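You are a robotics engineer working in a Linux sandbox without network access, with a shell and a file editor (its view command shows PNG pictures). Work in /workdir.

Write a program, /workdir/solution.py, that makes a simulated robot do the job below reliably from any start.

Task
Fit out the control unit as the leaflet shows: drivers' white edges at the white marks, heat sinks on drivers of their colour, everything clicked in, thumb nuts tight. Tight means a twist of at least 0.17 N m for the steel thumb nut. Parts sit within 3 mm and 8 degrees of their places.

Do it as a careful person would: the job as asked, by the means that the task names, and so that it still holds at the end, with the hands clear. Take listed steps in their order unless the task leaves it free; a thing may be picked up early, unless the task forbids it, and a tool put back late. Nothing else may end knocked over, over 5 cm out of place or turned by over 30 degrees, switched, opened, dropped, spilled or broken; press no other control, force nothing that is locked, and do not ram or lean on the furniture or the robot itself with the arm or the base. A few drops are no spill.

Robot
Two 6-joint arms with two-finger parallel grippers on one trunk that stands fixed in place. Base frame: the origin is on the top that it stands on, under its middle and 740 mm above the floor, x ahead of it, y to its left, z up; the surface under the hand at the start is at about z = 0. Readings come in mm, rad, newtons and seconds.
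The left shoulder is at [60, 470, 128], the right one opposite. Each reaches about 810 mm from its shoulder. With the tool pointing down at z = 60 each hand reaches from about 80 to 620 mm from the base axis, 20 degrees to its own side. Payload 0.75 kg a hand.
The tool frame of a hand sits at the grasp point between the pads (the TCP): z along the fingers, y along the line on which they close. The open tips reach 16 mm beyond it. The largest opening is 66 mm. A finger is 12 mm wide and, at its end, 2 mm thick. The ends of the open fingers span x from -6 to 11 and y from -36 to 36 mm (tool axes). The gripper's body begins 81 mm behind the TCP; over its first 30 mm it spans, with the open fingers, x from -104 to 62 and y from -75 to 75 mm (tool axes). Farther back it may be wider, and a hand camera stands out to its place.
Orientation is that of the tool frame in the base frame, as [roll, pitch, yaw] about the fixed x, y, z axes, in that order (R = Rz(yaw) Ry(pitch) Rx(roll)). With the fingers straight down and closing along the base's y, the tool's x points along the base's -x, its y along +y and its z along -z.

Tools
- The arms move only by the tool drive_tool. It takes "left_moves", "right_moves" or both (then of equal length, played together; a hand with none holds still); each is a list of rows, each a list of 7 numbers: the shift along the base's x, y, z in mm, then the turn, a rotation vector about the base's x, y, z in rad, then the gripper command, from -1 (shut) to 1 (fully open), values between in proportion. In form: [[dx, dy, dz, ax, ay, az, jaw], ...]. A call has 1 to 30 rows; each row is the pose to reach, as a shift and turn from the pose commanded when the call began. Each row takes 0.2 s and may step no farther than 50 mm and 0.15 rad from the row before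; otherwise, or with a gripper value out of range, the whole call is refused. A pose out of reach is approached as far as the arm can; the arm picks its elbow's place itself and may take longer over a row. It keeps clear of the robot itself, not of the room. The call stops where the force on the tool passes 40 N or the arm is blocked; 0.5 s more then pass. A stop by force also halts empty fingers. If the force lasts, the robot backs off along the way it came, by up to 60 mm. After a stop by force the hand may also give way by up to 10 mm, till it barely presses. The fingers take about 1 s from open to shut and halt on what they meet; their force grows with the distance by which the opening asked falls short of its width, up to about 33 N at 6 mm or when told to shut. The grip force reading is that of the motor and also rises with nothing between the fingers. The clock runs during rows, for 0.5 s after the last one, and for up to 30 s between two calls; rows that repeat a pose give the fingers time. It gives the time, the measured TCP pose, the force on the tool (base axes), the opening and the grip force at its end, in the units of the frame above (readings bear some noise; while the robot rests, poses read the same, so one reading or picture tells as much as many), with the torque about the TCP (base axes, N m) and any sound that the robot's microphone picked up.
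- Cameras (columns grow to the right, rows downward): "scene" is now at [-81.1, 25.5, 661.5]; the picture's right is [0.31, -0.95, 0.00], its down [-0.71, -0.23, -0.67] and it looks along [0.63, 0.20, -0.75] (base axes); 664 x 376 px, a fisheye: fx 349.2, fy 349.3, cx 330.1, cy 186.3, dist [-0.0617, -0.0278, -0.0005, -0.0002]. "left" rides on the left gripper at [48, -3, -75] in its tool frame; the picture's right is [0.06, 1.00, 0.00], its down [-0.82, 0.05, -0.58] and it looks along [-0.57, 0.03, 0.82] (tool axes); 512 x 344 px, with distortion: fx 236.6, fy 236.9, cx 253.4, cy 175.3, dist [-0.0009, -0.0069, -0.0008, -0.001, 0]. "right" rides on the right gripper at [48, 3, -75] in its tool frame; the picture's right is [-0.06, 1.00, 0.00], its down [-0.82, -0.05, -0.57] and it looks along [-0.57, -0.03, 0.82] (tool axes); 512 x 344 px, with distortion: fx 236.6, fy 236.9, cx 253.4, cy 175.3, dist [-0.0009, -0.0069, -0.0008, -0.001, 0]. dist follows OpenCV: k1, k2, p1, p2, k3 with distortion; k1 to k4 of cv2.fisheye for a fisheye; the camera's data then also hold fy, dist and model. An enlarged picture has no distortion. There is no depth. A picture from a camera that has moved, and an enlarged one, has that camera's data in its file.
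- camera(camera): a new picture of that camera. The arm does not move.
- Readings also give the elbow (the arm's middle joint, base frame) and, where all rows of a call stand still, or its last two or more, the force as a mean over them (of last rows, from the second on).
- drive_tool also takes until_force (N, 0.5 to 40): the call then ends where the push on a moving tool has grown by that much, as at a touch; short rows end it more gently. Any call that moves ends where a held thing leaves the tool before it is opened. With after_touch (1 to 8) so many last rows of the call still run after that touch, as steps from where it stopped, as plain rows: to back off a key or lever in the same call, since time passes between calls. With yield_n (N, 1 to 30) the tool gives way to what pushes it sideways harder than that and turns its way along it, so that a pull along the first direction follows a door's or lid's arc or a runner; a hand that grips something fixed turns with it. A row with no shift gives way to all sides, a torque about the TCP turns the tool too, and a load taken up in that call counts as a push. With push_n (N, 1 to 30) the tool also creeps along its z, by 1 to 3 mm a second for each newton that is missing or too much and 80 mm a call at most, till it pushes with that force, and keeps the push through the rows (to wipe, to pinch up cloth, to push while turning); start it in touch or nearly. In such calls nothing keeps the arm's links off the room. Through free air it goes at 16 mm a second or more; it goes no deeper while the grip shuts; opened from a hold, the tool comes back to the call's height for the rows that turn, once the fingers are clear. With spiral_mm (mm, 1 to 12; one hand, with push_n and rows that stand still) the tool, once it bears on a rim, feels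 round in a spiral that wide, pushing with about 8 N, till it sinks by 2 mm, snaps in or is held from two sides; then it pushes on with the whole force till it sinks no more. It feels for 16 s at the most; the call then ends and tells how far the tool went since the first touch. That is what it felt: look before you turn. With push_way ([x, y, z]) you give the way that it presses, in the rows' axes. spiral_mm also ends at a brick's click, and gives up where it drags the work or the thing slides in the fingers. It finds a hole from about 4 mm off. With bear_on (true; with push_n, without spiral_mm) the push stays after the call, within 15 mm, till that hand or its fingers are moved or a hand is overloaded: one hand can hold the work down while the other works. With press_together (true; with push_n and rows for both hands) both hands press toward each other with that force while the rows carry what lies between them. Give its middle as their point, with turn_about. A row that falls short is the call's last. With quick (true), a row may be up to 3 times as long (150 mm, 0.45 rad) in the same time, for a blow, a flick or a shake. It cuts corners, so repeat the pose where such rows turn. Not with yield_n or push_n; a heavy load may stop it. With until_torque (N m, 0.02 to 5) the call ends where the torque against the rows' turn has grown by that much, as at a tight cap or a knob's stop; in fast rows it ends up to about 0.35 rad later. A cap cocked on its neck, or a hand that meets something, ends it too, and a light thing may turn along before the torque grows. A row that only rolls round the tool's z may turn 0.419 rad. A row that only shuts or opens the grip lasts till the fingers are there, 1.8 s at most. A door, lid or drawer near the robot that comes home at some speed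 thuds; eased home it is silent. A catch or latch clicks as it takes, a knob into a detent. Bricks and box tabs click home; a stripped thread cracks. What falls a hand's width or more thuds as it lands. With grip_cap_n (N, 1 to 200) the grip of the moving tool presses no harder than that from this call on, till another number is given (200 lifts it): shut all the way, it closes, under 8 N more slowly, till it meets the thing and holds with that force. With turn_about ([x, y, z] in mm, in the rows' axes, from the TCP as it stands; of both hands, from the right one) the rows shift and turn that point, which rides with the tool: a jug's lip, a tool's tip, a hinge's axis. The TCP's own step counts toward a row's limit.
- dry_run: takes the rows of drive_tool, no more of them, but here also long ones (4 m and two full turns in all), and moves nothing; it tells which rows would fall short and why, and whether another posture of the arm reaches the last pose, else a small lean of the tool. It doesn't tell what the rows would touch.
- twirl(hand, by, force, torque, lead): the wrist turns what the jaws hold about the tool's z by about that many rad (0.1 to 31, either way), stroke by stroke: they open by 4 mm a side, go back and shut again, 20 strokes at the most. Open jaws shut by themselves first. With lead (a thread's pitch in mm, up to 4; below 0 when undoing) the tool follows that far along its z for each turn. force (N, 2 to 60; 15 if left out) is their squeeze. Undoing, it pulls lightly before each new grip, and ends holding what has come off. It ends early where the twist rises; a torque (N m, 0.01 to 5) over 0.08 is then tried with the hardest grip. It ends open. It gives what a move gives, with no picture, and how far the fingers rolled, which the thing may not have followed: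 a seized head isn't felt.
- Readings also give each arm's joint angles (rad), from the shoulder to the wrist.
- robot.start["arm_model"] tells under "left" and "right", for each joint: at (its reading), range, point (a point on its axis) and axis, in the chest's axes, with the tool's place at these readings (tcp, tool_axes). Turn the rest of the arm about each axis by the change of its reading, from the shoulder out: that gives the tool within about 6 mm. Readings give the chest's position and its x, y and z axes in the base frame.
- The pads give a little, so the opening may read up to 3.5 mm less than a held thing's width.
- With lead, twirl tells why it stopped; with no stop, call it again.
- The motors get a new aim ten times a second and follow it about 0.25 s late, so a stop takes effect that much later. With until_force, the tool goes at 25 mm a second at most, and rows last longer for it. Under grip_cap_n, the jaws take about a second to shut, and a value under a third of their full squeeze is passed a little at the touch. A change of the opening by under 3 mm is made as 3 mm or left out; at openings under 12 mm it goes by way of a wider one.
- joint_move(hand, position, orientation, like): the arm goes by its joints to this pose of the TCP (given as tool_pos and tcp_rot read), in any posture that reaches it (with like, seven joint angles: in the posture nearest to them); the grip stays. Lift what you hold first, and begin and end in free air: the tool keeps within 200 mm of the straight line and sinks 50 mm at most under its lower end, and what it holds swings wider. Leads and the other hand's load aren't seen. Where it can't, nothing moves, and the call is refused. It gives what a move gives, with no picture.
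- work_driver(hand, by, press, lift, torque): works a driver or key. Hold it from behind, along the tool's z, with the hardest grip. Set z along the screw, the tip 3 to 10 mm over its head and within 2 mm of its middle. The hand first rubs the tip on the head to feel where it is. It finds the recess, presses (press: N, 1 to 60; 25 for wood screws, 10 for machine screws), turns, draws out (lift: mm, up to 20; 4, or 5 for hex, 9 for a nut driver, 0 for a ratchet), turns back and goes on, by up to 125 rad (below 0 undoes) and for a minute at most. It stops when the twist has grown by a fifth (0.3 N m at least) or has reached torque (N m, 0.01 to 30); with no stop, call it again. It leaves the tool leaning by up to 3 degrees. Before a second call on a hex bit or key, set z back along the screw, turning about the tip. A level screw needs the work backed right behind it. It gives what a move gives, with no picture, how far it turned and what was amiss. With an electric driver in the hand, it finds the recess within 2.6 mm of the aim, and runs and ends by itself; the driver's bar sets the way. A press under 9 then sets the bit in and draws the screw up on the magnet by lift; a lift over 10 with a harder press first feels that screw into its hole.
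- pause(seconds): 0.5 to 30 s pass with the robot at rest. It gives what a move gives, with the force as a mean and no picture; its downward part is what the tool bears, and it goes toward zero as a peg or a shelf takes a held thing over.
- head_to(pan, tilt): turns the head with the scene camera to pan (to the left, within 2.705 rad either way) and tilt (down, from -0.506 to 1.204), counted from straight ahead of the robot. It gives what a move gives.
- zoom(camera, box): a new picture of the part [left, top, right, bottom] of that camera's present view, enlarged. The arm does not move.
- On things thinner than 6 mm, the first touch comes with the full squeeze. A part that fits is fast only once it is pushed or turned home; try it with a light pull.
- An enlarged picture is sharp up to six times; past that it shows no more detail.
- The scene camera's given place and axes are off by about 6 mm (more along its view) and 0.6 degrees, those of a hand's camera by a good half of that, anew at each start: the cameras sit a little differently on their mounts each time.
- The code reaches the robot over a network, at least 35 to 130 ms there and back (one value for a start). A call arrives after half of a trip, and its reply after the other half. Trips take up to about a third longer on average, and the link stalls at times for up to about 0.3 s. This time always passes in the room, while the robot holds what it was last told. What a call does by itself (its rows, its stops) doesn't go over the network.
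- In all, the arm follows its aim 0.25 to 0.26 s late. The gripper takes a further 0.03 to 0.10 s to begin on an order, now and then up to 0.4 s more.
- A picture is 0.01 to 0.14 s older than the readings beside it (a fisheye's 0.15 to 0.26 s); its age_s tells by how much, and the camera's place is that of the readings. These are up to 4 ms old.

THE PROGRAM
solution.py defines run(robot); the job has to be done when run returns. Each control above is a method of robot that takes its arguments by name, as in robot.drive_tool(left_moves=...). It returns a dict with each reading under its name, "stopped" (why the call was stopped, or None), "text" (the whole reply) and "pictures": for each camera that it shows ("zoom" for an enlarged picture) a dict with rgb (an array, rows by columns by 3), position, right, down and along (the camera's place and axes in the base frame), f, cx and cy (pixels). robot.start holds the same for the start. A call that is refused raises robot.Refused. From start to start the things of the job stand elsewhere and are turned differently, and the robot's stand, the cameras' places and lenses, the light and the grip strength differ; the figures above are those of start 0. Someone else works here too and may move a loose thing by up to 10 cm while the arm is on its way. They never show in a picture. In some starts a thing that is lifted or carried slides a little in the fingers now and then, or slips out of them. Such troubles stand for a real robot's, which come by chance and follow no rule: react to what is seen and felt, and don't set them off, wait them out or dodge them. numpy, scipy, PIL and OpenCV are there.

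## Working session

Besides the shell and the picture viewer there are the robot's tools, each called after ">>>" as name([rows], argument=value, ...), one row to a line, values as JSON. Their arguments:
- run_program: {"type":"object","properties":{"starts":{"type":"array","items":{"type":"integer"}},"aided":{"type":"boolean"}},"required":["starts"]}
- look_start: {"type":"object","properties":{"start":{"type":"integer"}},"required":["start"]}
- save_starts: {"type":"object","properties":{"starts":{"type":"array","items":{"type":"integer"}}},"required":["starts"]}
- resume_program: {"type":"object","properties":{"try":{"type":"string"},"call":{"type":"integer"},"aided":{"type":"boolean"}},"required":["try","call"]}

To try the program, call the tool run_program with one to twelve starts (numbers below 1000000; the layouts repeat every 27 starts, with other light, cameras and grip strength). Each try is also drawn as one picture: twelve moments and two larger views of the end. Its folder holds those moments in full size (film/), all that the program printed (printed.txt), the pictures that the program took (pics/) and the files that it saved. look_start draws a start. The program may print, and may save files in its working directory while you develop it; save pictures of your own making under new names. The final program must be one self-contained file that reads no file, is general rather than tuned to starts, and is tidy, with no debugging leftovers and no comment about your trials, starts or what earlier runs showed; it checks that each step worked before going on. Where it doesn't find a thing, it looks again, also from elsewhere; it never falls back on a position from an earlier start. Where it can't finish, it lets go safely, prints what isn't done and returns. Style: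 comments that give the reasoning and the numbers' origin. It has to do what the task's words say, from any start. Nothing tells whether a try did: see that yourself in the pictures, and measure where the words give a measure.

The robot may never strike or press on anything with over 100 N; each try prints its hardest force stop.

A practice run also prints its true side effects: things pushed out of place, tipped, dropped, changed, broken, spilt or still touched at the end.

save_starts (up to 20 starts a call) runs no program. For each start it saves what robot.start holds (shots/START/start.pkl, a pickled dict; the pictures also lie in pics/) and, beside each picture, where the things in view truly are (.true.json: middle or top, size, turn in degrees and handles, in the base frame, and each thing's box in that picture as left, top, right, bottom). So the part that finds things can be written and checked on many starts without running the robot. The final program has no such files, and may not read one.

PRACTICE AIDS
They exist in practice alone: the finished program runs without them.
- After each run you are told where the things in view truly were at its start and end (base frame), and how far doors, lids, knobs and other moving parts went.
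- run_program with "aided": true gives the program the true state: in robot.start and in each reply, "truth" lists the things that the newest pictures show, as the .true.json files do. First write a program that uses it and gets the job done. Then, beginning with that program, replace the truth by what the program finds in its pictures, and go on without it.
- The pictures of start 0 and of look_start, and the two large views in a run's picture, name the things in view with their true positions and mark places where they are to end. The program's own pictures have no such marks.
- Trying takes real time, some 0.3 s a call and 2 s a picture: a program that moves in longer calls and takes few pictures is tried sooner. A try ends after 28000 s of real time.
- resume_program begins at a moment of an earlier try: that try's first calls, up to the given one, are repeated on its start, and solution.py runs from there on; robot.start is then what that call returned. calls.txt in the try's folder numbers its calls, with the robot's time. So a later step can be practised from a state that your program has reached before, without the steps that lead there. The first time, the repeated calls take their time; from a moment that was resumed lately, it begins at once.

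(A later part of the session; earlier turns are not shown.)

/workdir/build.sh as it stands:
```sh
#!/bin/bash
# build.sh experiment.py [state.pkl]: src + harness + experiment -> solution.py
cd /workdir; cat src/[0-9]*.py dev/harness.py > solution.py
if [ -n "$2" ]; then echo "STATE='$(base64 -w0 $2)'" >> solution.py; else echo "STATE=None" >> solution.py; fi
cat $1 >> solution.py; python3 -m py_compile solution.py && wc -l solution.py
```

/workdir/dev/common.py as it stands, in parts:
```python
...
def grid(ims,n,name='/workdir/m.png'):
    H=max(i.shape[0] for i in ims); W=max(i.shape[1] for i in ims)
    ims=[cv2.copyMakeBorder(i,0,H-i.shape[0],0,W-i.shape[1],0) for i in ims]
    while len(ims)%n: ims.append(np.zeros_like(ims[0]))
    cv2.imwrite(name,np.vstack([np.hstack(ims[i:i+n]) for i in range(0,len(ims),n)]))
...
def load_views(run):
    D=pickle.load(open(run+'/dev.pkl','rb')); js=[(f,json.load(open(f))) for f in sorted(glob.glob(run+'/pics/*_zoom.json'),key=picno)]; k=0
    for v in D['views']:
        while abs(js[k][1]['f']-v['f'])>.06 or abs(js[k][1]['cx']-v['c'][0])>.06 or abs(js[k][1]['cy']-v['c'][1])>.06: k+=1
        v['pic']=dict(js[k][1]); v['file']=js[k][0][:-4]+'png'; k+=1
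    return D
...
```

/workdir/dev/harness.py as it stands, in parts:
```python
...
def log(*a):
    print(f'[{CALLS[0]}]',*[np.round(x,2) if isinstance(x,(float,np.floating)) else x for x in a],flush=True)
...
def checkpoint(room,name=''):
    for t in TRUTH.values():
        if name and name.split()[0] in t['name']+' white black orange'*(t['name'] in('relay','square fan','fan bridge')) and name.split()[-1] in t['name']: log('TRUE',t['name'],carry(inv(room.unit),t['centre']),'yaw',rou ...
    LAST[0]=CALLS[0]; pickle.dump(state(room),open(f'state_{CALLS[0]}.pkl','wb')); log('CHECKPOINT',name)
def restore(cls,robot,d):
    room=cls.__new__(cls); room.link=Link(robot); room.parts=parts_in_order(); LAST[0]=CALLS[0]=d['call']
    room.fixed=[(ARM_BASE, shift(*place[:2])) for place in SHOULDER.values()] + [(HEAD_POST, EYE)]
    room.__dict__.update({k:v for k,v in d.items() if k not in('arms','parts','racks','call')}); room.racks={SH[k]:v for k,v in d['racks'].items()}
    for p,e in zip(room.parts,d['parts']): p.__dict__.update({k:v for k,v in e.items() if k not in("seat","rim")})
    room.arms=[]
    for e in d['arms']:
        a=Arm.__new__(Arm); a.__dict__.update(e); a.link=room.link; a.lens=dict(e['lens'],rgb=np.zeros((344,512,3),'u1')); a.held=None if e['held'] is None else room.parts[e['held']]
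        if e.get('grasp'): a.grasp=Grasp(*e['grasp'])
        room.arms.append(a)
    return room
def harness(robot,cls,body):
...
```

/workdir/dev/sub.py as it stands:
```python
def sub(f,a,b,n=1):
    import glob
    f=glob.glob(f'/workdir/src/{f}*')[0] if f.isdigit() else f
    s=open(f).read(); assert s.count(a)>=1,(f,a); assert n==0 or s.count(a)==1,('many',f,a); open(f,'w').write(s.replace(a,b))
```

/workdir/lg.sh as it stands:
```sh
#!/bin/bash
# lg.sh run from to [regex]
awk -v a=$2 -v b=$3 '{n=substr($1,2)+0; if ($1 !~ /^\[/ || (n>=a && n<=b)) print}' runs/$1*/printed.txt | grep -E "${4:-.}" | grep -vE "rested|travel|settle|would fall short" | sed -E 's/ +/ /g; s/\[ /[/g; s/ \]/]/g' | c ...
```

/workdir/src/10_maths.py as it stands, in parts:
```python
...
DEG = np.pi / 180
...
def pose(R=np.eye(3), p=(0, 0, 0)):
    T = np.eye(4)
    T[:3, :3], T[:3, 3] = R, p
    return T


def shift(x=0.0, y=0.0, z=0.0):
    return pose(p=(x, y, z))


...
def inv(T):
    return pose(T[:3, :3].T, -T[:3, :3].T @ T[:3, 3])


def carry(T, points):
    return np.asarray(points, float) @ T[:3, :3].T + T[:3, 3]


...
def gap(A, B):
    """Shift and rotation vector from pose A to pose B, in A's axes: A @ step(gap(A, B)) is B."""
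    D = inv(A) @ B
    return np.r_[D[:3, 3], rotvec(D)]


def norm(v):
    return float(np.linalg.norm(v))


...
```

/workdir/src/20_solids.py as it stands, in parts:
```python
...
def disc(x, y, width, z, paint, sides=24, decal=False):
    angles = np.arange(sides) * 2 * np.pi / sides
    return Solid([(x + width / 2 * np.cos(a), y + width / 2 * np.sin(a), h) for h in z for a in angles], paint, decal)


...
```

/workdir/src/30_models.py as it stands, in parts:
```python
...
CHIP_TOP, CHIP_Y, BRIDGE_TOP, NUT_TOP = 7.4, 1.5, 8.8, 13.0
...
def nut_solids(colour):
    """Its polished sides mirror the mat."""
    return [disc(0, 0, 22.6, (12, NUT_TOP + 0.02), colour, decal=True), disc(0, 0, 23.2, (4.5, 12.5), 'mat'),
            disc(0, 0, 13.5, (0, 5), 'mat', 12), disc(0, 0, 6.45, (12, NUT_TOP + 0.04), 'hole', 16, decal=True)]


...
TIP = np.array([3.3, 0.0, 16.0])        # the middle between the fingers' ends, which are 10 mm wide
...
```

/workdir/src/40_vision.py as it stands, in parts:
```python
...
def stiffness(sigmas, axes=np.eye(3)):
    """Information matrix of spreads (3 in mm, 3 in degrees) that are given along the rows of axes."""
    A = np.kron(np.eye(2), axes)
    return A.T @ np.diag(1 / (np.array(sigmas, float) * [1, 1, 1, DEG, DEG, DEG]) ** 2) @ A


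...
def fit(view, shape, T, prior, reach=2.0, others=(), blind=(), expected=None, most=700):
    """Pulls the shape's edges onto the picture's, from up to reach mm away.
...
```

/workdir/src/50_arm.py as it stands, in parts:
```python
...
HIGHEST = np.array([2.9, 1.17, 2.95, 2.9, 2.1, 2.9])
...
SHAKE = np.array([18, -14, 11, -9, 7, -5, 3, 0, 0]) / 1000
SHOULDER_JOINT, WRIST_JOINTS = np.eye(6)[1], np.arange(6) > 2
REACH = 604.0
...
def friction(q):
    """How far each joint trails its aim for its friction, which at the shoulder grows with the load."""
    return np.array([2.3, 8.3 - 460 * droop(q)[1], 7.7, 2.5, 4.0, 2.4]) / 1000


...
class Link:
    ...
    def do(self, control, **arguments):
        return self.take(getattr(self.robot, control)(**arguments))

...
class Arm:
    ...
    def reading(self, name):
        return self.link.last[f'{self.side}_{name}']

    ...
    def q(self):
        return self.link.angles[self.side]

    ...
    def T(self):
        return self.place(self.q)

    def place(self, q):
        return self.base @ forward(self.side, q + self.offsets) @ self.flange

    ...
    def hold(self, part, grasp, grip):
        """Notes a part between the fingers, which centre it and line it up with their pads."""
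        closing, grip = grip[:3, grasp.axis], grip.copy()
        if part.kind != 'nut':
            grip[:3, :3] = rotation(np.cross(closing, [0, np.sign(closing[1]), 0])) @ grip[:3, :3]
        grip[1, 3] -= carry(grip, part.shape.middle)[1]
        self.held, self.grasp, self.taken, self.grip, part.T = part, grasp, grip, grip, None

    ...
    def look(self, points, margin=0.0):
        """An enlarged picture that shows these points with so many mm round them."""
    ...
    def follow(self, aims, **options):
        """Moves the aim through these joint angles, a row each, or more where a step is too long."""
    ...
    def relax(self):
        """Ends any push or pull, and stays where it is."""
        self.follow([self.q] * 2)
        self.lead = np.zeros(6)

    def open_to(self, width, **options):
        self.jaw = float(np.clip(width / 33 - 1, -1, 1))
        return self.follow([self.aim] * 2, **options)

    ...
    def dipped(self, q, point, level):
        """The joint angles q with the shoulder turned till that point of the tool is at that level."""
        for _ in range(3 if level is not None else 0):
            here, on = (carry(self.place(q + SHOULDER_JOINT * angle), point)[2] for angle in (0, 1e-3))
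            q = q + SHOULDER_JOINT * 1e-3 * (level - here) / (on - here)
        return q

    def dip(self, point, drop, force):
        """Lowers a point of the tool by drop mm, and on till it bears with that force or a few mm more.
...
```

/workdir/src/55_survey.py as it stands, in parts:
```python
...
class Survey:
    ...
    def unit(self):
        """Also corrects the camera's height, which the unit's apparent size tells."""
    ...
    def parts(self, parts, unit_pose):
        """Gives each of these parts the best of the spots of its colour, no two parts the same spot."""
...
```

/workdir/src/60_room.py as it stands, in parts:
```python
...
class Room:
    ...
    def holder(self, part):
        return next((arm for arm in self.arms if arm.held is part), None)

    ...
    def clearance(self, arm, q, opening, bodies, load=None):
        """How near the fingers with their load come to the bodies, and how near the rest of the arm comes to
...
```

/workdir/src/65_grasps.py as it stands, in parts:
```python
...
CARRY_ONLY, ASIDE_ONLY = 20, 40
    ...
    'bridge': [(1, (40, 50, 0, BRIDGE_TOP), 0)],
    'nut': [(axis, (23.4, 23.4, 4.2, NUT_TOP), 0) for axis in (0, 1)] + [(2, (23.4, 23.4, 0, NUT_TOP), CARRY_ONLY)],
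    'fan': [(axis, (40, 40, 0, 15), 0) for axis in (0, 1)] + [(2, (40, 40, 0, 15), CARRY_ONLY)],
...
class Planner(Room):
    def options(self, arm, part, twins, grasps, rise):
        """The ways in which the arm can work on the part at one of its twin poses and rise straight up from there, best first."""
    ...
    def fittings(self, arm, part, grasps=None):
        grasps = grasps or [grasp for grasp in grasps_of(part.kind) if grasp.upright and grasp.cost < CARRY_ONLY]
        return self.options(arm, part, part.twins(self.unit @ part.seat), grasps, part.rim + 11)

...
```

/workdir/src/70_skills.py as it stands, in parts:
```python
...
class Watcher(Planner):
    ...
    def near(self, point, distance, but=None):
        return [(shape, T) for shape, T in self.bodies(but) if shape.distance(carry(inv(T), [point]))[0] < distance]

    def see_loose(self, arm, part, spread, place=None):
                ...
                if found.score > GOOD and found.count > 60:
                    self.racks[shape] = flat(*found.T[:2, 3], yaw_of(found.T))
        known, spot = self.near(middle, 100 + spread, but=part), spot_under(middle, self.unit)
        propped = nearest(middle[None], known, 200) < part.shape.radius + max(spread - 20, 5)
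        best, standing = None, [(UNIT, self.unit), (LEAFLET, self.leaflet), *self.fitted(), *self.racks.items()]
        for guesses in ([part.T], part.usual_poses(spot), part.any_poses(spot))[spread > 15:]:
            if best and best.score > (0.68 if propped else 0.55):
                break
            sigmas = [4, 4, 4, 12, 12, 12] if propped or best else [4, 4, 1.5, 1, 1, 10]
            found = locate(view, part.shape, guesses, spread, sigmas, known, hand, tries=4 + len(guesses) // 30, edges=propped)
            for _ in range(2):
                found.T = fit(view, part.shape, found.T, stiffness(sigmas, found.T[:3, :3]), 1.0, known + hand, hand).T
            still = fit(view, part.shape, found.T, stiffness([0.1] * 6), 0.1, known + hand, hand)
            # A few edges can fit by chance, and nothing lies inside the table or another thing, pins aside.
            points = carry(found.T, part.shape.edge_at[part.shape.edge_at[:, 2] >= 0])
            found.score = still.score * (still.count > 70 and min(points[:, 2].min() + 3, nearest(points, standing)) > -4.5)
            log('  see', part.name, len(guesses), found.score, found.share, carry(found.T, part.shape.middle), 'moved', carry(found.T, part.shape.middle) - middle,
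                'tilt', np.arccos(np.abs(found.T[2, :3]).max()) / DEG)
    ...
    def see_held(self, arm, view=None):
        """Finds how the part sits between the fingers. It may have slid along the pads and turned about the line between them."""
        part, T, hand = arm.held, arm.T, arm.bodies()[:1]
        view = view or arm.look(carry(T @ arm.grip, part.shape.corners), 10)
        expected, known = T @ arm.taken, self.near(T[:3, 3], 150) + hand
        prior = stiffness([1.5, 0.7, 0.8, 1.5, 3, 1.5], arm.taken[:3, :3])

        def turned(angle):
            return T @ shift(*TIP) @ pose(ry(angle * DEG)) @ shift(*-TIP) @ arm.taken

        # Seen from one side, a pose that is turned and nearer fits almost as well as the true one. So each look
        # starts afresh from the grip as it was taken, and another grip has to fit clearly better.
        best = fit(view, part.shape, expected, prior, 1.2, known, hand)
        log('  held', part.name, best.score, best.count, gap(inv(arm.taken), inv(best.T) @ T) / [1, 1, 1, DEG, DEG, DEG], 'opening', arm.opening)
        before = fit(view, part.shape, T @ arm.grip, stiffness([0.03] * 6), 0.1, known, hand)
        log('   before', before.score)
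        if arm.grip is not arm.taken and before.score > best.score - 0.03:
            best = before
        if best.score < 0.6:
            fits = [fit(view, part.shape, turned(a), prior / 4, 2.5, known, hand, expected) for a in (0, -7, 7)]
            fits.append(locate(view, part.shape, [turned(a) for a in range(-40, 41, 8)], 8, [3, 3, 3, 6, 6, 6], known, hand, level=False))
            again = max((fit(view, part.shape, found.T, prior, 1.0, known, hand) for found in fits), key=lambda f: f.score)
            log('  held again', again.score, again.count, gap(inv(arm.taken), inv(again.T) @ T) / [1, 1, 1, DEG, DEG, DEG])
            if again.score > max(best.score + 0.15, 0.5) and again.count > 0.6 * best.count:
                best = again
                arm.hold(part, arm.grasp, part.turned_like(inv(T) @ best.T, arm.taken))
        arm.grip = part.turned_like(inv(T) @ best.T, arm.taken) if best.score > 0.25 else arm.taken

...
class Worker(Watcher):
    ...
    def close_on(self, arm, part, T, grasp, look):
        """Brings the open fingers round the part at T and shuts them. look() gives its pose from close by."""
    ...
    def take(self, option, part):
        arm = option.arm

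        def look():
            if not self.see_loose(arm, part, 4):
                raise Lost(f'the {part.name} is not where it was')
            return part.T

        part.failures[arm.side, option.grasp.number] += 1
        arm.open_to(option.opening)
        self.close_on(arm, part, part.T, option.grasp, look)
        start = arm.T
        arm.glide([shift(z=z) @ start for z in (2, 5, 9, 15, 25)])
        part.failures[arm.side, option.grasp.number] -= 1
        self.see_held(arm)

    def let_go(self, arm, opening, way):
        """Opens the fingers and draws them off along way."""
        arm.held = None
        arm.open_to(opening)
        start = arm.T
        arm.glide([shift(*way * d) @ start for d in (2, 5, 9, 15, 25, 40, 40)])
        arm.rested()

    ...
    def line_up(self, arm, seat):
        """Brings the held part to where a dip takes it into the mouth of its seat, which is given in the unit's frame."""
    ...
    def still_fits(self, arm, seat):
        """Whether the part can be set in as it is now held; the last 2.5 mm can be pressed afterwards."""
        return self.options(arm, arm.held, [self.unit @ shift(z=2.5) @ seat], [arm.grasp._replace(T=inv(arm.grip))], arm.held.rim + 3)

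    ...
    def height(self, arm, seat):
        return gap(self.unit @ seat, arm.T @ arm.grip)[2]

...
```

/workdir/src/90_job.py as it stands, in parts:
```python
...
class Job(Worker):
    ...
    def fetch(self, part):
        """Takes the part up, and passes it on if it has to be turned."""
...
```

```bash
cd /workdir; python3 - <<'E'
exec(open('dev/sub.py').read())
sub('30',"""[disc(0, 0, 22.6, (12, NUT_TOP + 0.02), colour, decal=True), disc(0, 0, 23.2, (4.5, 12.5), 'mat'),
            disc(0, 0, 13.5, (0, 5), 'mat', 12), disc(0, 0, 6.45,""","""[disc(0, 0, 23.2, (12, NUT_TOP + 0.02), colour, decal=True), disc(0, 0, 23.1, (4.5, 12.5), 'mat'),
            disc(0, 0, 13.5, (0, 5), 'mat', 12), disc(0, 0, 6.55,""")
sub('65',"""    'nut': [(axis, (23.4, 23.4, 4.2, NUT_TOP), 0) for axis in (0, 1)] + [(2, (23.4, 23.4, 0, NUT_TOP), CARRY_ONLY)],""",
"""    'nut': [(axis, (23.6, 23.6, 0, NUT_TOP), 0 if axis < 2 else ASIDE_ONLY) for axis in range(3)],""")
sub('70',"""        expected, known = T @ arm.taken, self.near(T[:3, 3], 150) + hand
""","""        expected, known = T @ arm.taken, self.near(T[:3, 3], 150) + hand
        if part.kind == 'nut':
            # Its knurls blur its size, so the picture only tells its direction. On the tool's axis, that gives its depth.
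            found = fit(view, part.shape, expected, stiffness([0.05, 0.05, 3, 0.1, 0.1, 0.1]), 2.0, known, hand)
            log('  held nut', found.score, found.count, gap(expected, found.T))
            if found.score < 0.2 or (arm.grip is not arm.taken and norm(gap(T @ arm.grip, found.T)[:3]) > 1.3):
                arm.grasp = arm.grasp._replace(cost=CARRY_ONLY)
            arm.grip = inv(T) @ found.T
            return
""")
sub('70',"""        return self.options(arm, arm.held, [self.unit @ shift(z=2.5) @ seat], [arm.grasp._replace(T=inv(arm.grip))], arm.held.rim + 3)""",
"""        height = arm.held.rim if arm.held.kind == 'nut' else 2.5
        return arm.grasp.cost < CARRY_ONLY and self.options(arm, arm.held, [self.unit @ shift(z=height) @ seat],
                                                            [arm.grasp._replace(T=inv(arm.grip))], arm.held.rim + 5.5 - height)""")
sub('70',"""        self.close_on(arm, part, part.T, option.grasp, look)
        start = arm.T
""","""        self.close_on(arm, part, part.T, option.grasp, look)
        if part.kind == 'nut' and option.grasp.cost < CARRY_ONLY:
            self.centre(arm)
        start = arm.T
""")
sub('70',"""    def let_go(self, arm, opening, way):""","""    def roll_room(self, arm, angles, opening, bodies):
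        \"\"\"The least room that the hand has at these angles of its roll joint.\"\"\"
        return min(min(self.clearance(arm, np.r_[arm.q[:5], angle], opening, bodies)) for angle in angles)

    def centre(self, arm):
        \"\"\"Grips a nut that stands on the table again, a quarter turn on. That pushes it onto the axis of the wrist.\"\"\"
        part, bodies, start, depth = arm.held, self.bodies(), arm.aim, arm.grip[2, 3]
        turns = [turn for turn in (np.pi / 2, -np.pi / 2) if abs(start[5] + turn) < HIGHEST[5]]
        turn = max(turns, key=lambda turn: self.roll_room(arm, start[5] + np.linspace(0, turn, 7), 32, bodies))
        if self.roll_room(arm, start[5] + np.linspace(0, turn, 7), 32, bodies) < 0.5:
            arm.grasp = arm.grasp._replace(cost=CARRY_ONLY)
            return
        arm.open_to(32)
        arm.follow([start + ROLL_JOINT * turn])
        arm.open_to(0)
        arm.hold(part, arm.grasp, pose(arm.grip[:3, :3], (-arm.flange[0, 3], 0, depth)))

    def let_go(self, arm, opening, way):""")
sub('50',"SHOULDER_JOINT, WRIST_JOINTS = np.eye(6)[1], np.arange(6) > 2","SHOULDER_JOINT, ROLL_JOINT = np.eye(6)[[1, 5]]")
E
grep -n WRIST_JOINTS src/*
cat > dev/x_nut.py <<'E'
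def body(room):
    part=room.parts[15]; part.seat,room.parts[16].seat=room.parts[16].seat,part.seat
    room.fetch(part); arm=room.holder(part); log(arm.grip)
    option=room.fittings(arm,part,[arm.grasp])[0]; seat=inv(room.unit)@option.T
    room.line_up(arm,seat); room.seat=seat
    room.link.do('pause',seconds=.5); checkpoint(room,'nut above')
    def h(): log('  height', gap(room.unit @ seat, arm.T @ arm.grip)[:5] / [1, 1, 1, DEG, DEG], arm.reading('force'), arm.reading('ft_torque'),arm.q[5],arm.aim[5])
    arm.dip(arm.grip[:3,3],room.height(arm,seat)-part.rim,4); h(); arm.dip(arm.grip[:3,3],0,6); h()
    arm.look(carry(room.unit@seat,[0,0,8]),30)
    for r in (-1.4,-2.8,-1.4,0,1.4,2.8):
        arm.follow([np.r_[arm.aim[:5],r]]); h()
    arm.look(carry(room.unit@seat,[0,0,8]),30)
    room.link.do('pause',seconds=.5); checkpoint(room,'nut on')
    arm.relax(); h(); q=arm.q
    for d in (2,4,6):
        arm.follow([arm.dipped(q,TIP,carry(arm.place(q),TIP)[2]+d)-SHOULDER_JOINT*friction(q)]*2); h()
    arm.look(carry(room.unit@seat,[0,0,8]),30)
def run(robot): harness(robot,Job,body)
E
./build.sh dev/x_nut.py runs/033_start1/state_114.pkl
```

```text
2141 solution.py
```

>>> resume_program(try="033_start1", call=114, aided=true)

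```text
start 1: the program ran to its end; ended at 265 s after 35 calls; force stops 0; side effects: none; picture: runs/035_start1/film.png
truly, at the start (base frame, mm): control unit middle [314.0, 46.0, 47.0], turned -174.0 degrees; fan bridge middle [384.0, 280.0, 7.0], turned -92.0 degrees; red motor driver middle [166.0, 261.0, 7.0], turned -22.0 degrees; green motor driver middle [180.0, 460.0, 7.0], turned 167.0 degrees; blue motor driver middle [147.0, 182.0, 7.0], turned -118.0 degrees; purple motor driver middle [97.0, 348.0, 7.0], turned 133.0 degrees; red heat sink middle [297.0, 353.0, 7.0], turned 80.0 degrees; green heat sink middle [240.0, 157.0, 7.0], turned -134.0 degrees; blue heat sink middle [221.0, 452.0, 7.0], turned 165.0 degrees; purple heat sink middle [308.0, 150.0, 7.0], turned -20.0 degrees; red blade fuse middle [366.0, -286.0, 3.0], turned 149.0 degrees; blue blade fuse middle [340.0, -93.0, 3.0], turned -143.0 degrees; yellow blade fuse middle [186.0, -63.0, 3.0], turned -167.0 degrees; relay middle [217.0, -302.0, 15.0], turned -95.0 degrees; green terminal block middle [127.0, -354.0, 6.0], turned -167.0 degrees; orange terminal block middle [152.0, -196.0, 6.0], turned 56.0 degrees
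truly, at the end (base frame, mm): control unit middle [312.0, 48.0, 47.0], turned -175.0 degrees; fan bridge middle [314.0, 25.0, 83.0], turned 5.0 degrees; red motor driver middle [166.0, 261.0, 7.0], turned -22.0 degrees; green motor driver middle [180.0, 460.0, 7.0], turned 167.0 degrees; blue motor driver middle [147.0, 182.0, 7.0], turned -118.0 degrees; purple motor driver middle [97.0, 348.0, 7.0], turned 133.0 degrees; green heat sink middle [240.0, 157.0, 7.0], turned -134.0 degrees; blue heat sink middle [221.0, 452.0, 7.0], turned 165.0 degrees; purple heat sink middle [308.0, 150.0, 7.0], turned -20.0 degrees; blue blade fuse middle [340.0, -93.0, 3.0], turned -143.0 degrees; yellow blade fuse middle [186.0, -63.0, 3.0], turned -167.0 degrees; relay middle [217.0, -302.0, 15.0], turned -95.0 degrees; green terminal block middle [127.0, -354.0, 6.0], turned -167.0 degrees; orange terminal block middle [152.0, -196.0, 6.0], turned 56.0 degrees; steel thumb nut middle [219.0, 19.0, 97.0], turned 175.0 degrees; steel thumb nut middle [438.0, -214.0, 7.0], turned -66.0 degrees
ut 3 right 1 0.0 0.22 right 0.0 0.02
[114]   travel left 1 22 29.0
[117]   travel right 1 26 30
[122]   see steel nut 2 0.79 0.53 [ 386.34 -174.05    8.57] moved [ 2.27 -2.19 -0.04] tilt 1.5
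[124]       rested [ -3.61  -7.89  -4.62   8.22  10.48 -10.69]
[124]     settle [-0.18 -0.07 -4.82] [-0.4  -0.18 -0.21]
[125]       rested [-7.08 -5.68 -2.86  8.19  2.5  -4.11]
[125]     settle [-1.86  0.52 -3.33] [-0.54 -0.01  0.38]
[126]   see steel nut 1 0.73 0.59 [ 385.75 -175.09   10.21] moved [-0.59 -1.05  1.64] tilt 3.22
[126]     trim [-10.28   1.    11.27]
[127]     trim [ 0.04  5.63 11.8 ]
[128]     trim [-1.4   0.64 13.53]
[130]     trim [-4.58 -4.78  5.31]
[130]   at part [ 1.48  1.16  0.05  0.01 -2.91 -0.16] [-0.7, -1.0, 1.7]
[131]   shut 22.8 33.4 [ 1.29  1.03  0.24  0.01 -2.91 -0.16]
[136]   held nut 0.62 250 [ 0.01  0.    0.18  0.    0.   -0.  ]
[136] [[-1.   -0.   -0.05  0.2 ]
 [-0.    1.   -0.    0.  ]
 [ 0.05 -0.   -1.   19.13]
 [ 0.    0.    0.    1.  ]]
[136]   travel right 1 14 24.26
[138]   miss [-2.3  -1.99  0.01 -0.46  3.91 -0.47] 40.69
[139]       rested [ 1.67 -1.54 -5.86 -1.91  6.25  0.86]
[139]     settle [ 0.35 -0.3  -2.54] [-0.03  0.12 -0.06]
[139]     trim [ 2.07 -0.15 -1.32]
[140]   unit 0.68 683 [-0.43 -0.59 -0.73  0.1   0.19 -0.08] z -0.96
[140]   held nut 0.63 245 [-0.02 -0.01  0.36  0.   -0.   -0.  ]
[140]   miss [-0.93 -0.83  0.    0.33 -0.12  0.02] 5.65
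[140]   miss [-0.93 -0.83  0.    0.33 -0.12  0.02] 5.65
[140]     trim [ 3.47 -4.57 -0.05]
[141]     trim [-3.61 -0.92  1.04]
[142]     trim [ 1.53 -3.72  0.64]
[143]     trim [-0.68 -0.38 -1.23]
[144]   unit 0.69 664 [ 0.11  0.4  -0.11  0.13  0.   -0.06] z -1.07
[144]   held nut 0.64 245 [-0.02 -0.02  0.35  0.   -0.    0.  ]
[144]   miss [ 0.06  0.07  0.    0.44 -0.49 -0.02] 3.2
[145] CHECKPOINT nut above
[146]   height [ 0.04 -0.24  9.73  0.44 -0.62] [-3.4, -9.9, 3.9] [0.12, -0.05, -0.01] 0.1 0.11
[147]   height [-0.07 -0.28  9.62  0.44 -0.56] [-3.9, -9.9, 6.6] [0.08, -0.03, -0.03] 0.1 0.1
[149] STOPPED drive_tool stopped in row 14 (right hand): the held thing left the tool; the commanded pose is now the measured one
EXC ['Traceback (most recent call last):', 'File "solution.py", line 2120, in harness', 'File "solution.py", line 2134, in body', 'File "solution.py", line 2084, in follow', 'File "solution.py", line 942, in follow', 'File "solution.py", line 952, in check', '<run_path>.Trouble: the steel nut has slipped out of the right hand']
[149] END real 44.49 cpu 2.8 sim 265.2
```

```bash
cd /workdir; rm -f m.png; ls runs/035_start1/ runs/035_start1/film | head -40; python3 - <<'E'
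exec(open('/workdir/dev/common.py').read())
D=load_views('runs/035_start1'); v=D['views'][-1]
fs=sorted(glob.glob('runs/035_start1/film/*.png'))
print(fs[-3:],[cv2.imread(f).shape for f in fs[-3:]])
for c,side,aim,q,lead,F,off in D['moves'][-3:]: print(c,aim,q,F)
grid([cv2.imread(v['file'])]+[cv2.resize(cv2.imread(f),None,fx=.6,fy=.6) for f in fs[-2:]],2)
E
```

```text
runs/035_start1/:
calls.txt
dev.pkl
film
film.png
pics
printed.txt
solution.py
state_145.pkl

runs/035_start1/film:
00_196s.png
01_210s.png
02_210s.png
03_222s.png
04_222s.png
05_235s.png
06_235s.png
07_248s.png
08_248s.png
09_261s.png
10_261s.png
11_265s.png
['runs/035_start1/film/09_261s.png', 'runs/035_start1/film/10_261s.png', 'runs/035_start1/film/11_265s.png'] [(400, 640, 3), (400, 640, 3), (400, 640, 3)]
143 [ 1.257  0.562  1.169 -0.061  1.41   0.105] [ 1.255  0.546  1.166 -0.059  1.414  0.105] [-1.5, -4.2, -0.1]
146 [ 1.255  0.581  1.166 -0.059  1.414  0.105] [ 1.255  0.551  1.165 -0.059  1.416  0.105] [-3.4, -9.9, 3.9]
147 [ 1.255  0.584  1.165 -0.059  1.416  0.105] [ 1.255  0.552  1.165 -0.059  1.417  0.105] [-3.9, -9.9, 6.6]
```

View /workdir/m.png

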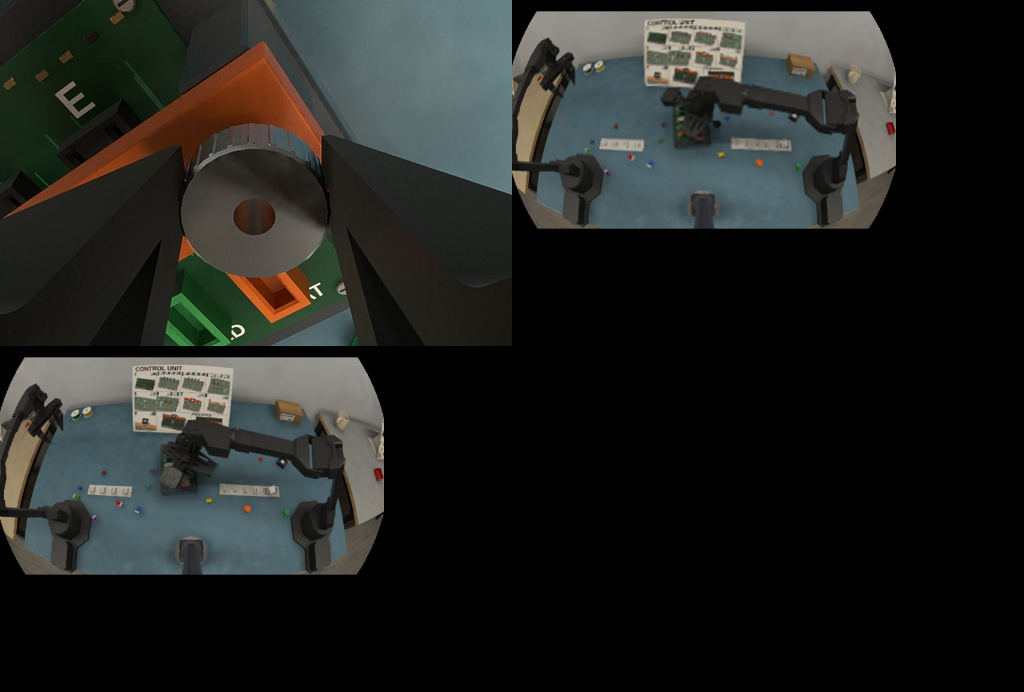

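```bash
cd /workdir; python3 - <<'E'
exec(open('dev/sub.py').read())
sub('70',"""            sigmas = [4, 4, 4, 12, 12, 12] if propped or best else [4, 4, 1.5, 1, 1, 10]
""","""            sigmas = [4, 4, 4, 12, 12, 12] if propped or best else [4, 4, 1.5, *[0.1 if part.kind == 'nut' else 1] * 2, 10]
""")
sub('dev/harness.py',"def restore(","""def truly(room,side,word):
    r=room.link.robot.camera(camera=side)
    for t in r.get('truth',[]):
        if word in t['name'] or 'unit' in t['name']: log('TRUE',t['name'],t['centre'],t['yaw'],'tilt',t['tilt'],t.get('foot_top_z'))
def restore(""")
E
cat > dev/x_nut.py <<'E'
def body(room):
    part=room.parts[15]; part.seat,room.parts[16].seat=room.parts[16].seat,part.seat
    room.fetch(part); arm=room.holder(part); log(arm.grip[:3,3])
    option=room.fittings(arm,part,[arm.grasp])[0]; seat=inv(room.unit)@option.T
    room.line_up(arm,seat); room.seat=seat
    room.link.do('pause',seconds=.5); checkpoint(room,'nut above')
    def h(): log('  height', gap(room.unit @ seat, arm.T @ arm.grip)[:5] / [1, 1, 1, DEG, DEG], arm.reading('force'), arm.reading('ft_torque'),arm.q[5],arm.aim[5],arm.opening); truly(room,arm.side,'nut')
    h()
    arm.dip(arm.grip[:3,3],room.height(arm,seat)-part.rim,4); h(); arm.dip(arm.grip[:3,3],0,6); h()
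    arm.held=None
    for r in (.9,1.8,2.8):
        try: arm.follow([np.r_[arm.aim[:5],r]])
        except Stopped: pass
        h()
    room.link.do('pause',seconds=.5); checkpoint(room,'nut on')
    arm.relax(); h(); q=arm.q
    for d in (2,5):
        arm.follow([arm.dipped(q,TIP,carry(arm.place(q),TIP)[2]+d)-SHOULDER_JOINT*friction(q)]*2); h()
def run(robot): harness(robot,Job,body)
E
./build.sh dev/x_nut.py runs/033_start1/state_114.pkl
```

```text
2146 solution.py
```

>>> resume_program(try="033_start1", call=114, aided=true)

```text
start 1: the program ran to its end; ended at 265 s after 45 calls; force stops 0; side effects: cu nut0 is still touched; picture: runs/036_start1/film.png
truly, at the start (base frame, mm): control unit middle [314.0, 46.0, 47.0], turned -174.0 degrees; fan bridge middle [384.0, 280.0, 7.0], turned -92.0 degrees; red motor driver middle [166.0, 261.0, 7.0], turned -22.0 degrees; green motor driver middle [180.0, 460.0, 7.0], turned 167.0 degrees; blue motor driver middle [147.0, 182.0, 7.0], turned -118.0 degrees; purple motor driver middle [97.0, 348.0, 7.0], turned 133.0 degrees; red heat sink middle [297.0, 353.0, 7.0], turned 80.0 degrees; green heat sink middle [240.0, 157.0, 7.0], turned -134.0 degrees; blue heat sink middle [221.0, 452.0, 7.0], turned 165.0 degrees; purple heat sink middle [308.0, 150.0, 7.0], turned -20.0 degrees; red blade fuse middle [366.0, -286.0, 3.0], turned 149.0 degrees; blue blade fuse middle [340.0, -93.0, 3.0], turned -143.0 degrees; yellow blade fuse middle [186.0, -63.0, 3.0], turned -167.0 degrees; relay middle [217.0, -302.0, 15.0], turned -95.0 degrees; green terminal block middle [127.0, -354.0, 6.0], turned -167.0 degrees; orange terminal block middle [152.0, -196.0, 6.0], turned 56.0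 degrees
truly, at the end (base frame, mm): control unit middle [314.0, 46.0, 47.0], turned -174.0 degrees; fan bridge middle [316.0, 23.0, 83.0], turned 6.0 degrees; red motor driver middle [166.0, 261.0, 7.0], turned -22.0 degrees; green motor driver middle [180.0, 460.0, 7.0], turned 167.0 degrees; blue motor driver middle [147.0, 182.0, 7.0], turned -118.0 degrees; purple motor driver middle [97.0, 348.0, 7.0], turned 133.0 degrees; green heat sink middle [240.0, 157.0, 7.0], turned -134.0 degrees; blue heat sink middle [221.0, 452.0, 7.0], turned 165.0 degrees; purple heat sink middle [308.0, 150.0, 7.0], turned -20.0 degrees; blue blade fuse middle [340.0, -93.0, 3.0], turned -143.0 degrees; yellow blade fuse middle [186.0, -63.0, 3.0], turned -167.0 degrees; relay middle [217.0, -302.0, 15.0], turned -95.0 degrees; green terminal block middle [127.0, -354.0, 6.0], turned -167.0 degrees; orange terminal block middle [152.0, -196.0, 6.0], turned 56.0 degrees; steel thumb nut middle [221.0, 14.0, 97.0], turned -149.0 degrees; steel thumb nut middle [438.0, -214.0, 7.0], turned -66.0 degrees
 thumb nut [221.0, 15.0, 104.0] 5.0 tilt 1 [98.0, 111.0]
[143]   height [-0.65  0.56  6.53  0.38  0.14] [-0.5, -0.1, 7.7] [-0.09, 0.09, -0.03] 0.11 0.11 22.8
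[144] TRUE control unit [314.0, 46.0, 47.0] -174.0 tilt 0 [0.0, 94.0]
[144] TRUE steel thumb nut [221.0, 14.0, 97.0] 5.0 tilt 0 [91.0, 104.0]
[145]   height [-0.57  0.47  6.64  0.39  0.03] [-2.5, -6.4, 9.1] [0.08, -0.03, 0.01] 0.11 0.11 22.8
[146] TRUE control unit [314.0, 46.0, 47.0] -174.0 tilt 0 [0.0, 94.0]
[146] TRUE steel thumb nut [221.0, 14.0, 97.0] 5.0 tilt 0 [91.0, 104.0]
[147]   height [-0.52  0.25  6.31 -0.1   0.09] [-1.5, -4.2, 7.9] [0.1, 0.07, 0.04] 0.89 0.9 22.8
[148] TRUE control unit [314.0, 46.0, 47.0] -174.0 tilt 0 [0.0, 94.0]
[148] TRUE steel thumb nut [221.0, 14.0, 97.0] -39.0 tilt 0 [91.0, 104.0]
[148] TRUE steel thumb nut [438.0, -214.0, 7.0] -66.0 tilt 0 [0.0, 13.0]
[149]   height [-0.74 -0.04  6.18 -0.9   0.08] [-3.1, -9.4, 6.6] [0.28, -0.05, 0.08] 1.8 1.8 22.8
[150] TRUE control unit [314.0, 46.0, 47.0] -174.0 tilt 0 [0.0, 94.0]
[150] TRUE steel thumb nut [221.0, 14.0, 97.0] -91.0 tilt 0 [91.0, 104.0]
[150] TRUE steel thumb nut [438.0, -214.0, 7.0] -66.0 tilt 0 [0.0, 13.0]
[151]   height [-1.04 -0.05  5.99 -1.66 -0.26] [-3.4, -11.8, 4.7] [0.2, 0.15, 0.06] 2.79 2.8 22.8
[152] TRUE control unit [314.0, 46.0, 47.0] -174.0 tilt 0 [0.0, 94.0]
[152] TRUE steel thumb nut [221.0, 14.0, 97.0] -148.0 tilt 0 [91.0, 104.0]
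[152] TRUE steel thumb nut [438.0, -214.0, 7.0] -66.0 tilt 0 [0.0, 13.0]
[153] CHECKPOINT nut on
[154]   height [-1.22 -0.32  5.75 -1.97 -0.22] [0.7, 3.8, 1.2] [-0.23, 0.03, -0.04] 2.8 2.79 22.8
[155] TRUE control unit [314.0, 46.0, 47.0] -174.0 tilt 0 [0.0, 94.0]
[155] TRUE steel thumb nut [221.0, 14.0, 97.0] -149.0 tilt 0 [91.0, 104.0]
[155] TRUE steel thumb nut [438.0, -214.0, 7.0] -66.0 tilt 0 [0.0, 13.0]
[156]   height [-1.09 -0.28  5.77 -1.82 -0.24] [2.4, 3.5, -7.6] [-0.04, 0.06, -0.04] 2.8 2.8 22.8
[157] TRUE control unit [314.0, 46.0, 47.0] -174.0 tilt 0 [0.0, 94.0]
[157] TRUE steel thumb nut [221.0, 14.0, 97.0] -149.0 tilt 0 [91.0, 104.0]
[157] TRUE steel thumb nut [438.0, -214.0, 7.0] -66.0 tilt 0 [0.0, 13.0]
[158]   height [-1.36 -0.4   5.97 -1.82 -0.24] [1.9, 7.0, -6.7] [-0.18, -0.02, -0.03] 2.8 2.8 22.8
[159] TRUE control unit [314.0, 46.0, 47.0] -174.0 tilt 0 [0.0, 94.0]
[159] TRUE steel thumb nut [221.0, 14.0, 97.0] -149.0 tilt 0 [91.0, 104.0]
[159] TRUE steel thumb nut [438.0, -214.0, 7.0] -66.0 tilt 0 [0.0, 13.0]
[159] END real 51.62 cpu 2.74 sim 265.0
```

```bash
cd /workdir; W=150 ./lg.sh 036 114 200 '^\[' | grep -vE "trim|\] (unit|miss)" | head -50
```

```text
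[114] PLAN steel nut 3 right 1 0.0 0.22 right 0.0 0.02
[122] see steel nut 2 0.76 0.54 [386.4 -173.73 9.21] moved [2.33 -1.87 0.6] tilt 0.05
[126] see steel nut 1 0.62 0.6 [386.14 -174.64 9.35] moved [-0.26 -0.92 0.15] tilt 0.0
[131] at part [-0.29 1.15 -0.18 0.21 0.68 -0.07] [1.3, 0.5, 3.3]
[132] shut 22.8 33.1 [-0.34 1.03 0.99 0.28 0.46 -0.07]
[137] held nut 0.65 245 [0.03 0.01 0.02 -0. 0. -0.]
[137] [0.18 0.04 18.5]
[140] held nut 0.67 239 [0.02 0.01 0.19 -0. 0. -0.]
[141] CHECKPOINT nut above
[141] height [-0.13 0.64 13.36 0.45 -0.72] [-0.3, -1.0, 1.4] [0.03, 0.02, 0.05] 0.11 0.11 22.8
[142] TRUE control unit [314.0, 46.0, 47.0] -174.0 tilt 0 [0.0, 94.0]
[142] TRUE steel thumb nut [221.0, 15.0, 104.0] 5.0 tilt 1 [98.0, 111.0]
[143] height [-0.65 0.56 6.53 0.38 0.14] [-0.5, -0.1, 7.7] [-0.09, 0.09, -0.03] 0.11 0.11 22.8
[144] TRUE control unit [314.0, 46.0, 47.0] -174.0 tilt 0 [0.0, 94.0]
[144] TRUE steel thumb nut [221.0, 14.0, 97.0] 5.0 tilt 0 [91.0, 104.0]
[145] height [-0.57 0.47 6.64 0.39 0.03] [-2.5, -6.4, 9.1] [0.08, -0.03, 0.01] 0.11 0.11 22.8
[146] TRUE control unit [314.0, 46.0, 47.0] -174.0 tilt 0 [0.0, 94.0]
[146] TRUE steel thumb nut [221.0, 14.0, 97.0] 5.0 tilt 0 [91.0, 104.0]
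[147] height [-0.52 0.25 6.31 -0.1 0.09] [-1.5, -4.2, 7.9] [0.1, 0.07, 0.04] 0.89 0.9 22.8
[148] TRUE control unit [314.0, 46.0, 47.0] -174.0 tilt 0 [0.0, 94.0]
[148] TRUE steel thumb nut [221.0, 14.0, 97.0] -39.0 tilt 0 [91.0, 104.0]
[148] TRUE steel thumb nut [438.0, -214.0, 7.0] -66.0 tilt 0 [0.0, 13.0]
[149] height [-0.74 -0.04 6.18 -0.9 0.08] [-3.1, -9.4, 6.6] [0.28, -0.05, 0.08] 1.8 1.8 22.8
[150] TRUE control unit [314.0, 46.0, 47.0] -174.0 tilt 0 [0.0, 94.0]
[150] TRUE steel thumb nut [221.0, 14.0, 97.0] -91.0 tilt 0 [91.0, 104.0]
[150] TRUE steel thumb nut [438.0, -214.0, 7.0] -66.0 tilt 0 [0.0, 13.0]
[151] height [-1.04 -0.05 5.99 -1.66 -0.26] [-3.4, -11.8, 4.7] [0.2, 0.15, 0.06] 2.79 2.8 22.8
[152] TRUE control unit [314.0, 46.0, 47.0] -174.0 tilt 0 [0.0, 94.0]
[152] TRUE steel thumb nut [221.0, 14.0, 97.0] -148.0 tilt 0 [91.0, 104.0]
[152] TRUE steel thumb nut [438.0, -214.0, 7.0] -66.0 tilt 0 [0.0, 13.0]
[153] CHECKPOINT nut on
[154] height [-1.22 -0.32 5.75 -1.97 -0.22] [0.7, 3.8, 1.2] [-0.23, 0.03, -0.04] 2.8 2.79 22.8
[155] TRUE control unit [314.0, 46.0, 47.0] -174.0 tilt 0 [0.0, 94.0]
[155] TRUE steel thumb nut [221.0, 14.0, 97.0] -149.0 tilt 0 [91.0, 104.0]
[155] TRUE steel thumb nut [438.0, -214.0, 7.0] -66.0 tilt 0 [0.0, 13.0]
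[156] height [-1.09 -0.28 5.77 -1.82 -0.24] [2.4, 3.5, -7.6] [-0.04, 0.06, -0.04] 2.8 2.8 22.8
[157] TRUE control unit [314.0, 46.0, 47.0] -174.0 tilt 0 [0.0, 94.0]
[157] TRUE steel thumb nut [221.0, 14.0, 97.0] -149.0 tilt 0 [91.0, 104.0]
[157] TRUE steel thumb nut [438.0, -214.0, 7.0] -66.0 tilt 0 [0.0, 13.0]
[158] height [-1.36 -0.4 5.97 -1.82 -0.24] [1.9, 7.0, -6.7] [-0.18, -0.02, -0.03] 2.8 2.8 22.8
[159] TRUE control unit [314.0, 46.0, 47.0] -174.0 tilt 0 [0.0, 94.0]
[159] TRUE steel thumb nut [221.0, 14.0, 97.0] -149.0 tilt 0 [91.0, 104.0]
[159] TRUE steel thumb nut [438.0, -214.0, 7.0] -66.0 tilt 0 [0.0, 13.0]
[159] END real 51.62 cpu 2.74 sim 265.0
```

```bash
cd /workdir; cat > dev/x_nut.py <<'E'
def body(room):
    arm=room.arms[1]; seat=room.seat; arm.held=None
    def h(): log('  height', gap(room.unit @ seat, arm.T @ arm.grip)[:5] / [1, 1, 1, DEG, DEG], arm.reading('force'), arm.reading('ft_torque'),arm.q,arm.opening); truly(room,arm.side,'nut')
    arm.relax()
    for _ in range(6):
        r=room.link.do('twirl',hand=arm.side,by=8.0,force=15,torque=0.25,lead=1.25); print([l for l in r['text'].split('\n') if not l.startswith(('left_','right_','chest','head'))],[k for k in r if not k.startswith(('left_','right_','chest','head'))]); h()
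        if r['stopped']: break
def run(robot): harness(robot,Job,body)
E
./build.sh dev/x_nut.py runs/036_start1/state_153.pkl
```

```text
2135 solution.py
```

>>> resume_program(try="036_start1", call=153, aided=true)

```text
start 1: the program ran to its end; ended at 313 s after 3 calls; force stops 0; side effects: none; picture: runs/037_start1/film.png
truly, at the start (base frame, mm): control unit middle [314.0, 46.0, 47.0], turned -174.0 degrees; fan bridge middle [384.0, 280.0, 7.0], turned -92.0 degrees; red motor driver middle [166.0, 261.0, 7.0], turned -22.0 degrees; green motor driver middle [180.0, 460.0, 7.0], turned 167.0 degrees; blue motor driver middle [147.0, 182.0, 7.0], turned -118.0 degrees; purple motor driver middle [97.0, 348.0, 7.0], turned 133.0 degrees; red heat sink middle [297.0, 353.0, 7.0], turned 80.0 degrees; green heat sink middle [240.0, 157.0, 7.0], turned -134.0 degrees; blue heat sink middle [221.0, 452.0, 7.0], turned 165.0 degrees; purple heat sink middle [308.0, 150.0, 7.0], turned -20.0 degrees; red blade fuse middle [366.0, -286.0, 3.0], turned 149.0 degrees; blue blade fuse middle [340.0, -93.0, 3.0], turned -143.0 degrees; yellow blade fuse middle [186.0, -63.0, 3.0], turned -167.0 degrees; relay middle [217.0, -302.0, 15.0], turned -95.0 degrees; green terminal block middle [127.0, -354.0, 6.0], turned -167.0 degrees; orange terminal block middle [152.0, -196.0, 6.0], turned 56.0 degrees
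truly, at the end (base frame, mm): control unit middle [311.0, 39.0, 47.0], turned -170.0 degrees; fan bridge middle [315.0, 18.0, 83.0], turned 10.0 degrees; red motor driver middle [166.0, 261.0, 7.0], turned -22.0 degrees; green motor driver middle [180.0, 460.0, 7.0], turned 167.0 degrees; blue motor driver middle [147.0, 182.0, 7.0], turned -118.0 degrees; purple motor driver middle [97.0, 348.0, 7.0], turned 133.0 degrees; green heat sink middle [240.0, 157.0, 7.0], turned -134.0 degrees; blue heat sink middle [221.0, 452.0, 7.0], turned 165.0 degrees; purple heat sink middle [308.0, 150.0, 7.0], turned -20.0 degrees; red blade fuse middle [366.0, -286.0, 3.0], turned 149.0 degrees; blue blade fuse middle [340.0, -93.0, 3.0], turned -143.0 degrees; yellow blade fuse middle [186.0, -63.0, 3.0], turned -167.0 degrees; relay middle [217.0, -302.0, 15.0], turned -95.0 degrees; green terminal block middle [127.0, -354.0, 6.0], turned -167.0 degrees; orange terminal block middle [152.0, -196.0, 6.0], turned 56.0 degrees; steel thumb nut middle [221.0, 1.0, 97.0], turned 87.0 degrees
[155] STOPPED twirl the twist at the wrist rose to the torque asked for
['t: 313.1', 'fingers rolled: 2.531', 'strokes: 5', 'stopped: the twist at the wrist rose to the torque asked for'] ['stopped', 'text', 't', 'fingers rolled', 'strokes', 'truth', 'pictures']
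[155]   height [ 0.1  10.92 -5.39 -0.41  0.75] [0.6, 2.7, 1.4] [-0.16, 0.02, -0.05] [ 1.27  0.62  1.09 -0.04  1.48  2.41] 36.0
[156] TRUE control unit [311.0, 39.0, 47.0] -170.0 tilt 0 [0.0, 94.0]
[156] TRUE steel thumb nut [221.0, 1.0, 97.0] 87.0 tilt 0 [90.0, 103.0]
[156] END real 32.82 cpu 1.23 sim 313.1
```

```bash
cd /workdir; cat > dev/x_nut.py <<'E'
def body(room):
    arm=room.arms[1]; seat=room.seat; arm.held=None
    def h(t=False):
        log('  tip', carry(inv(room.unit @ seat), carry(arm.T,[0,0,16])), 'tau',arm.reading('ft_torque')[2],'F',arm.reading('force'),'q',round(arm.q[5],3),'lag',round(arm.aim[5]-arm.q[5],4),arm.opening)
        if t: truly(room,arm.side,'nut')
    for k in range(7):
        arm.relax(); arm.open_to(32); arm.follow([np.r_[arm.aim[:5],-2.8]]); arm.open_to(0); h()
        room.link.do('pause',seconds=.5); checkpoint(room)
        goal=np.r_[arm.q[:5],2.8]+SHOULDER_JOINT*(friction(arm.q)+0.003)
        try: arm.follow([np.r_[goal[:5],arm.aim[5]],goal],until_torque=0.1)
        except Stopped: h(True); break
        h(True)
    for k in range(14):
        try: arm.follow([arm.aim+ROLL_JOINT*0.02]*2)
        except Stopped: pass
        h(k%4==3)
def run(robot): harness(robot,Job,body)
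E
./build.sh dev/x_nut.py runs/036_start1/state_153.pkl
```

```text
2144 solution.py
```

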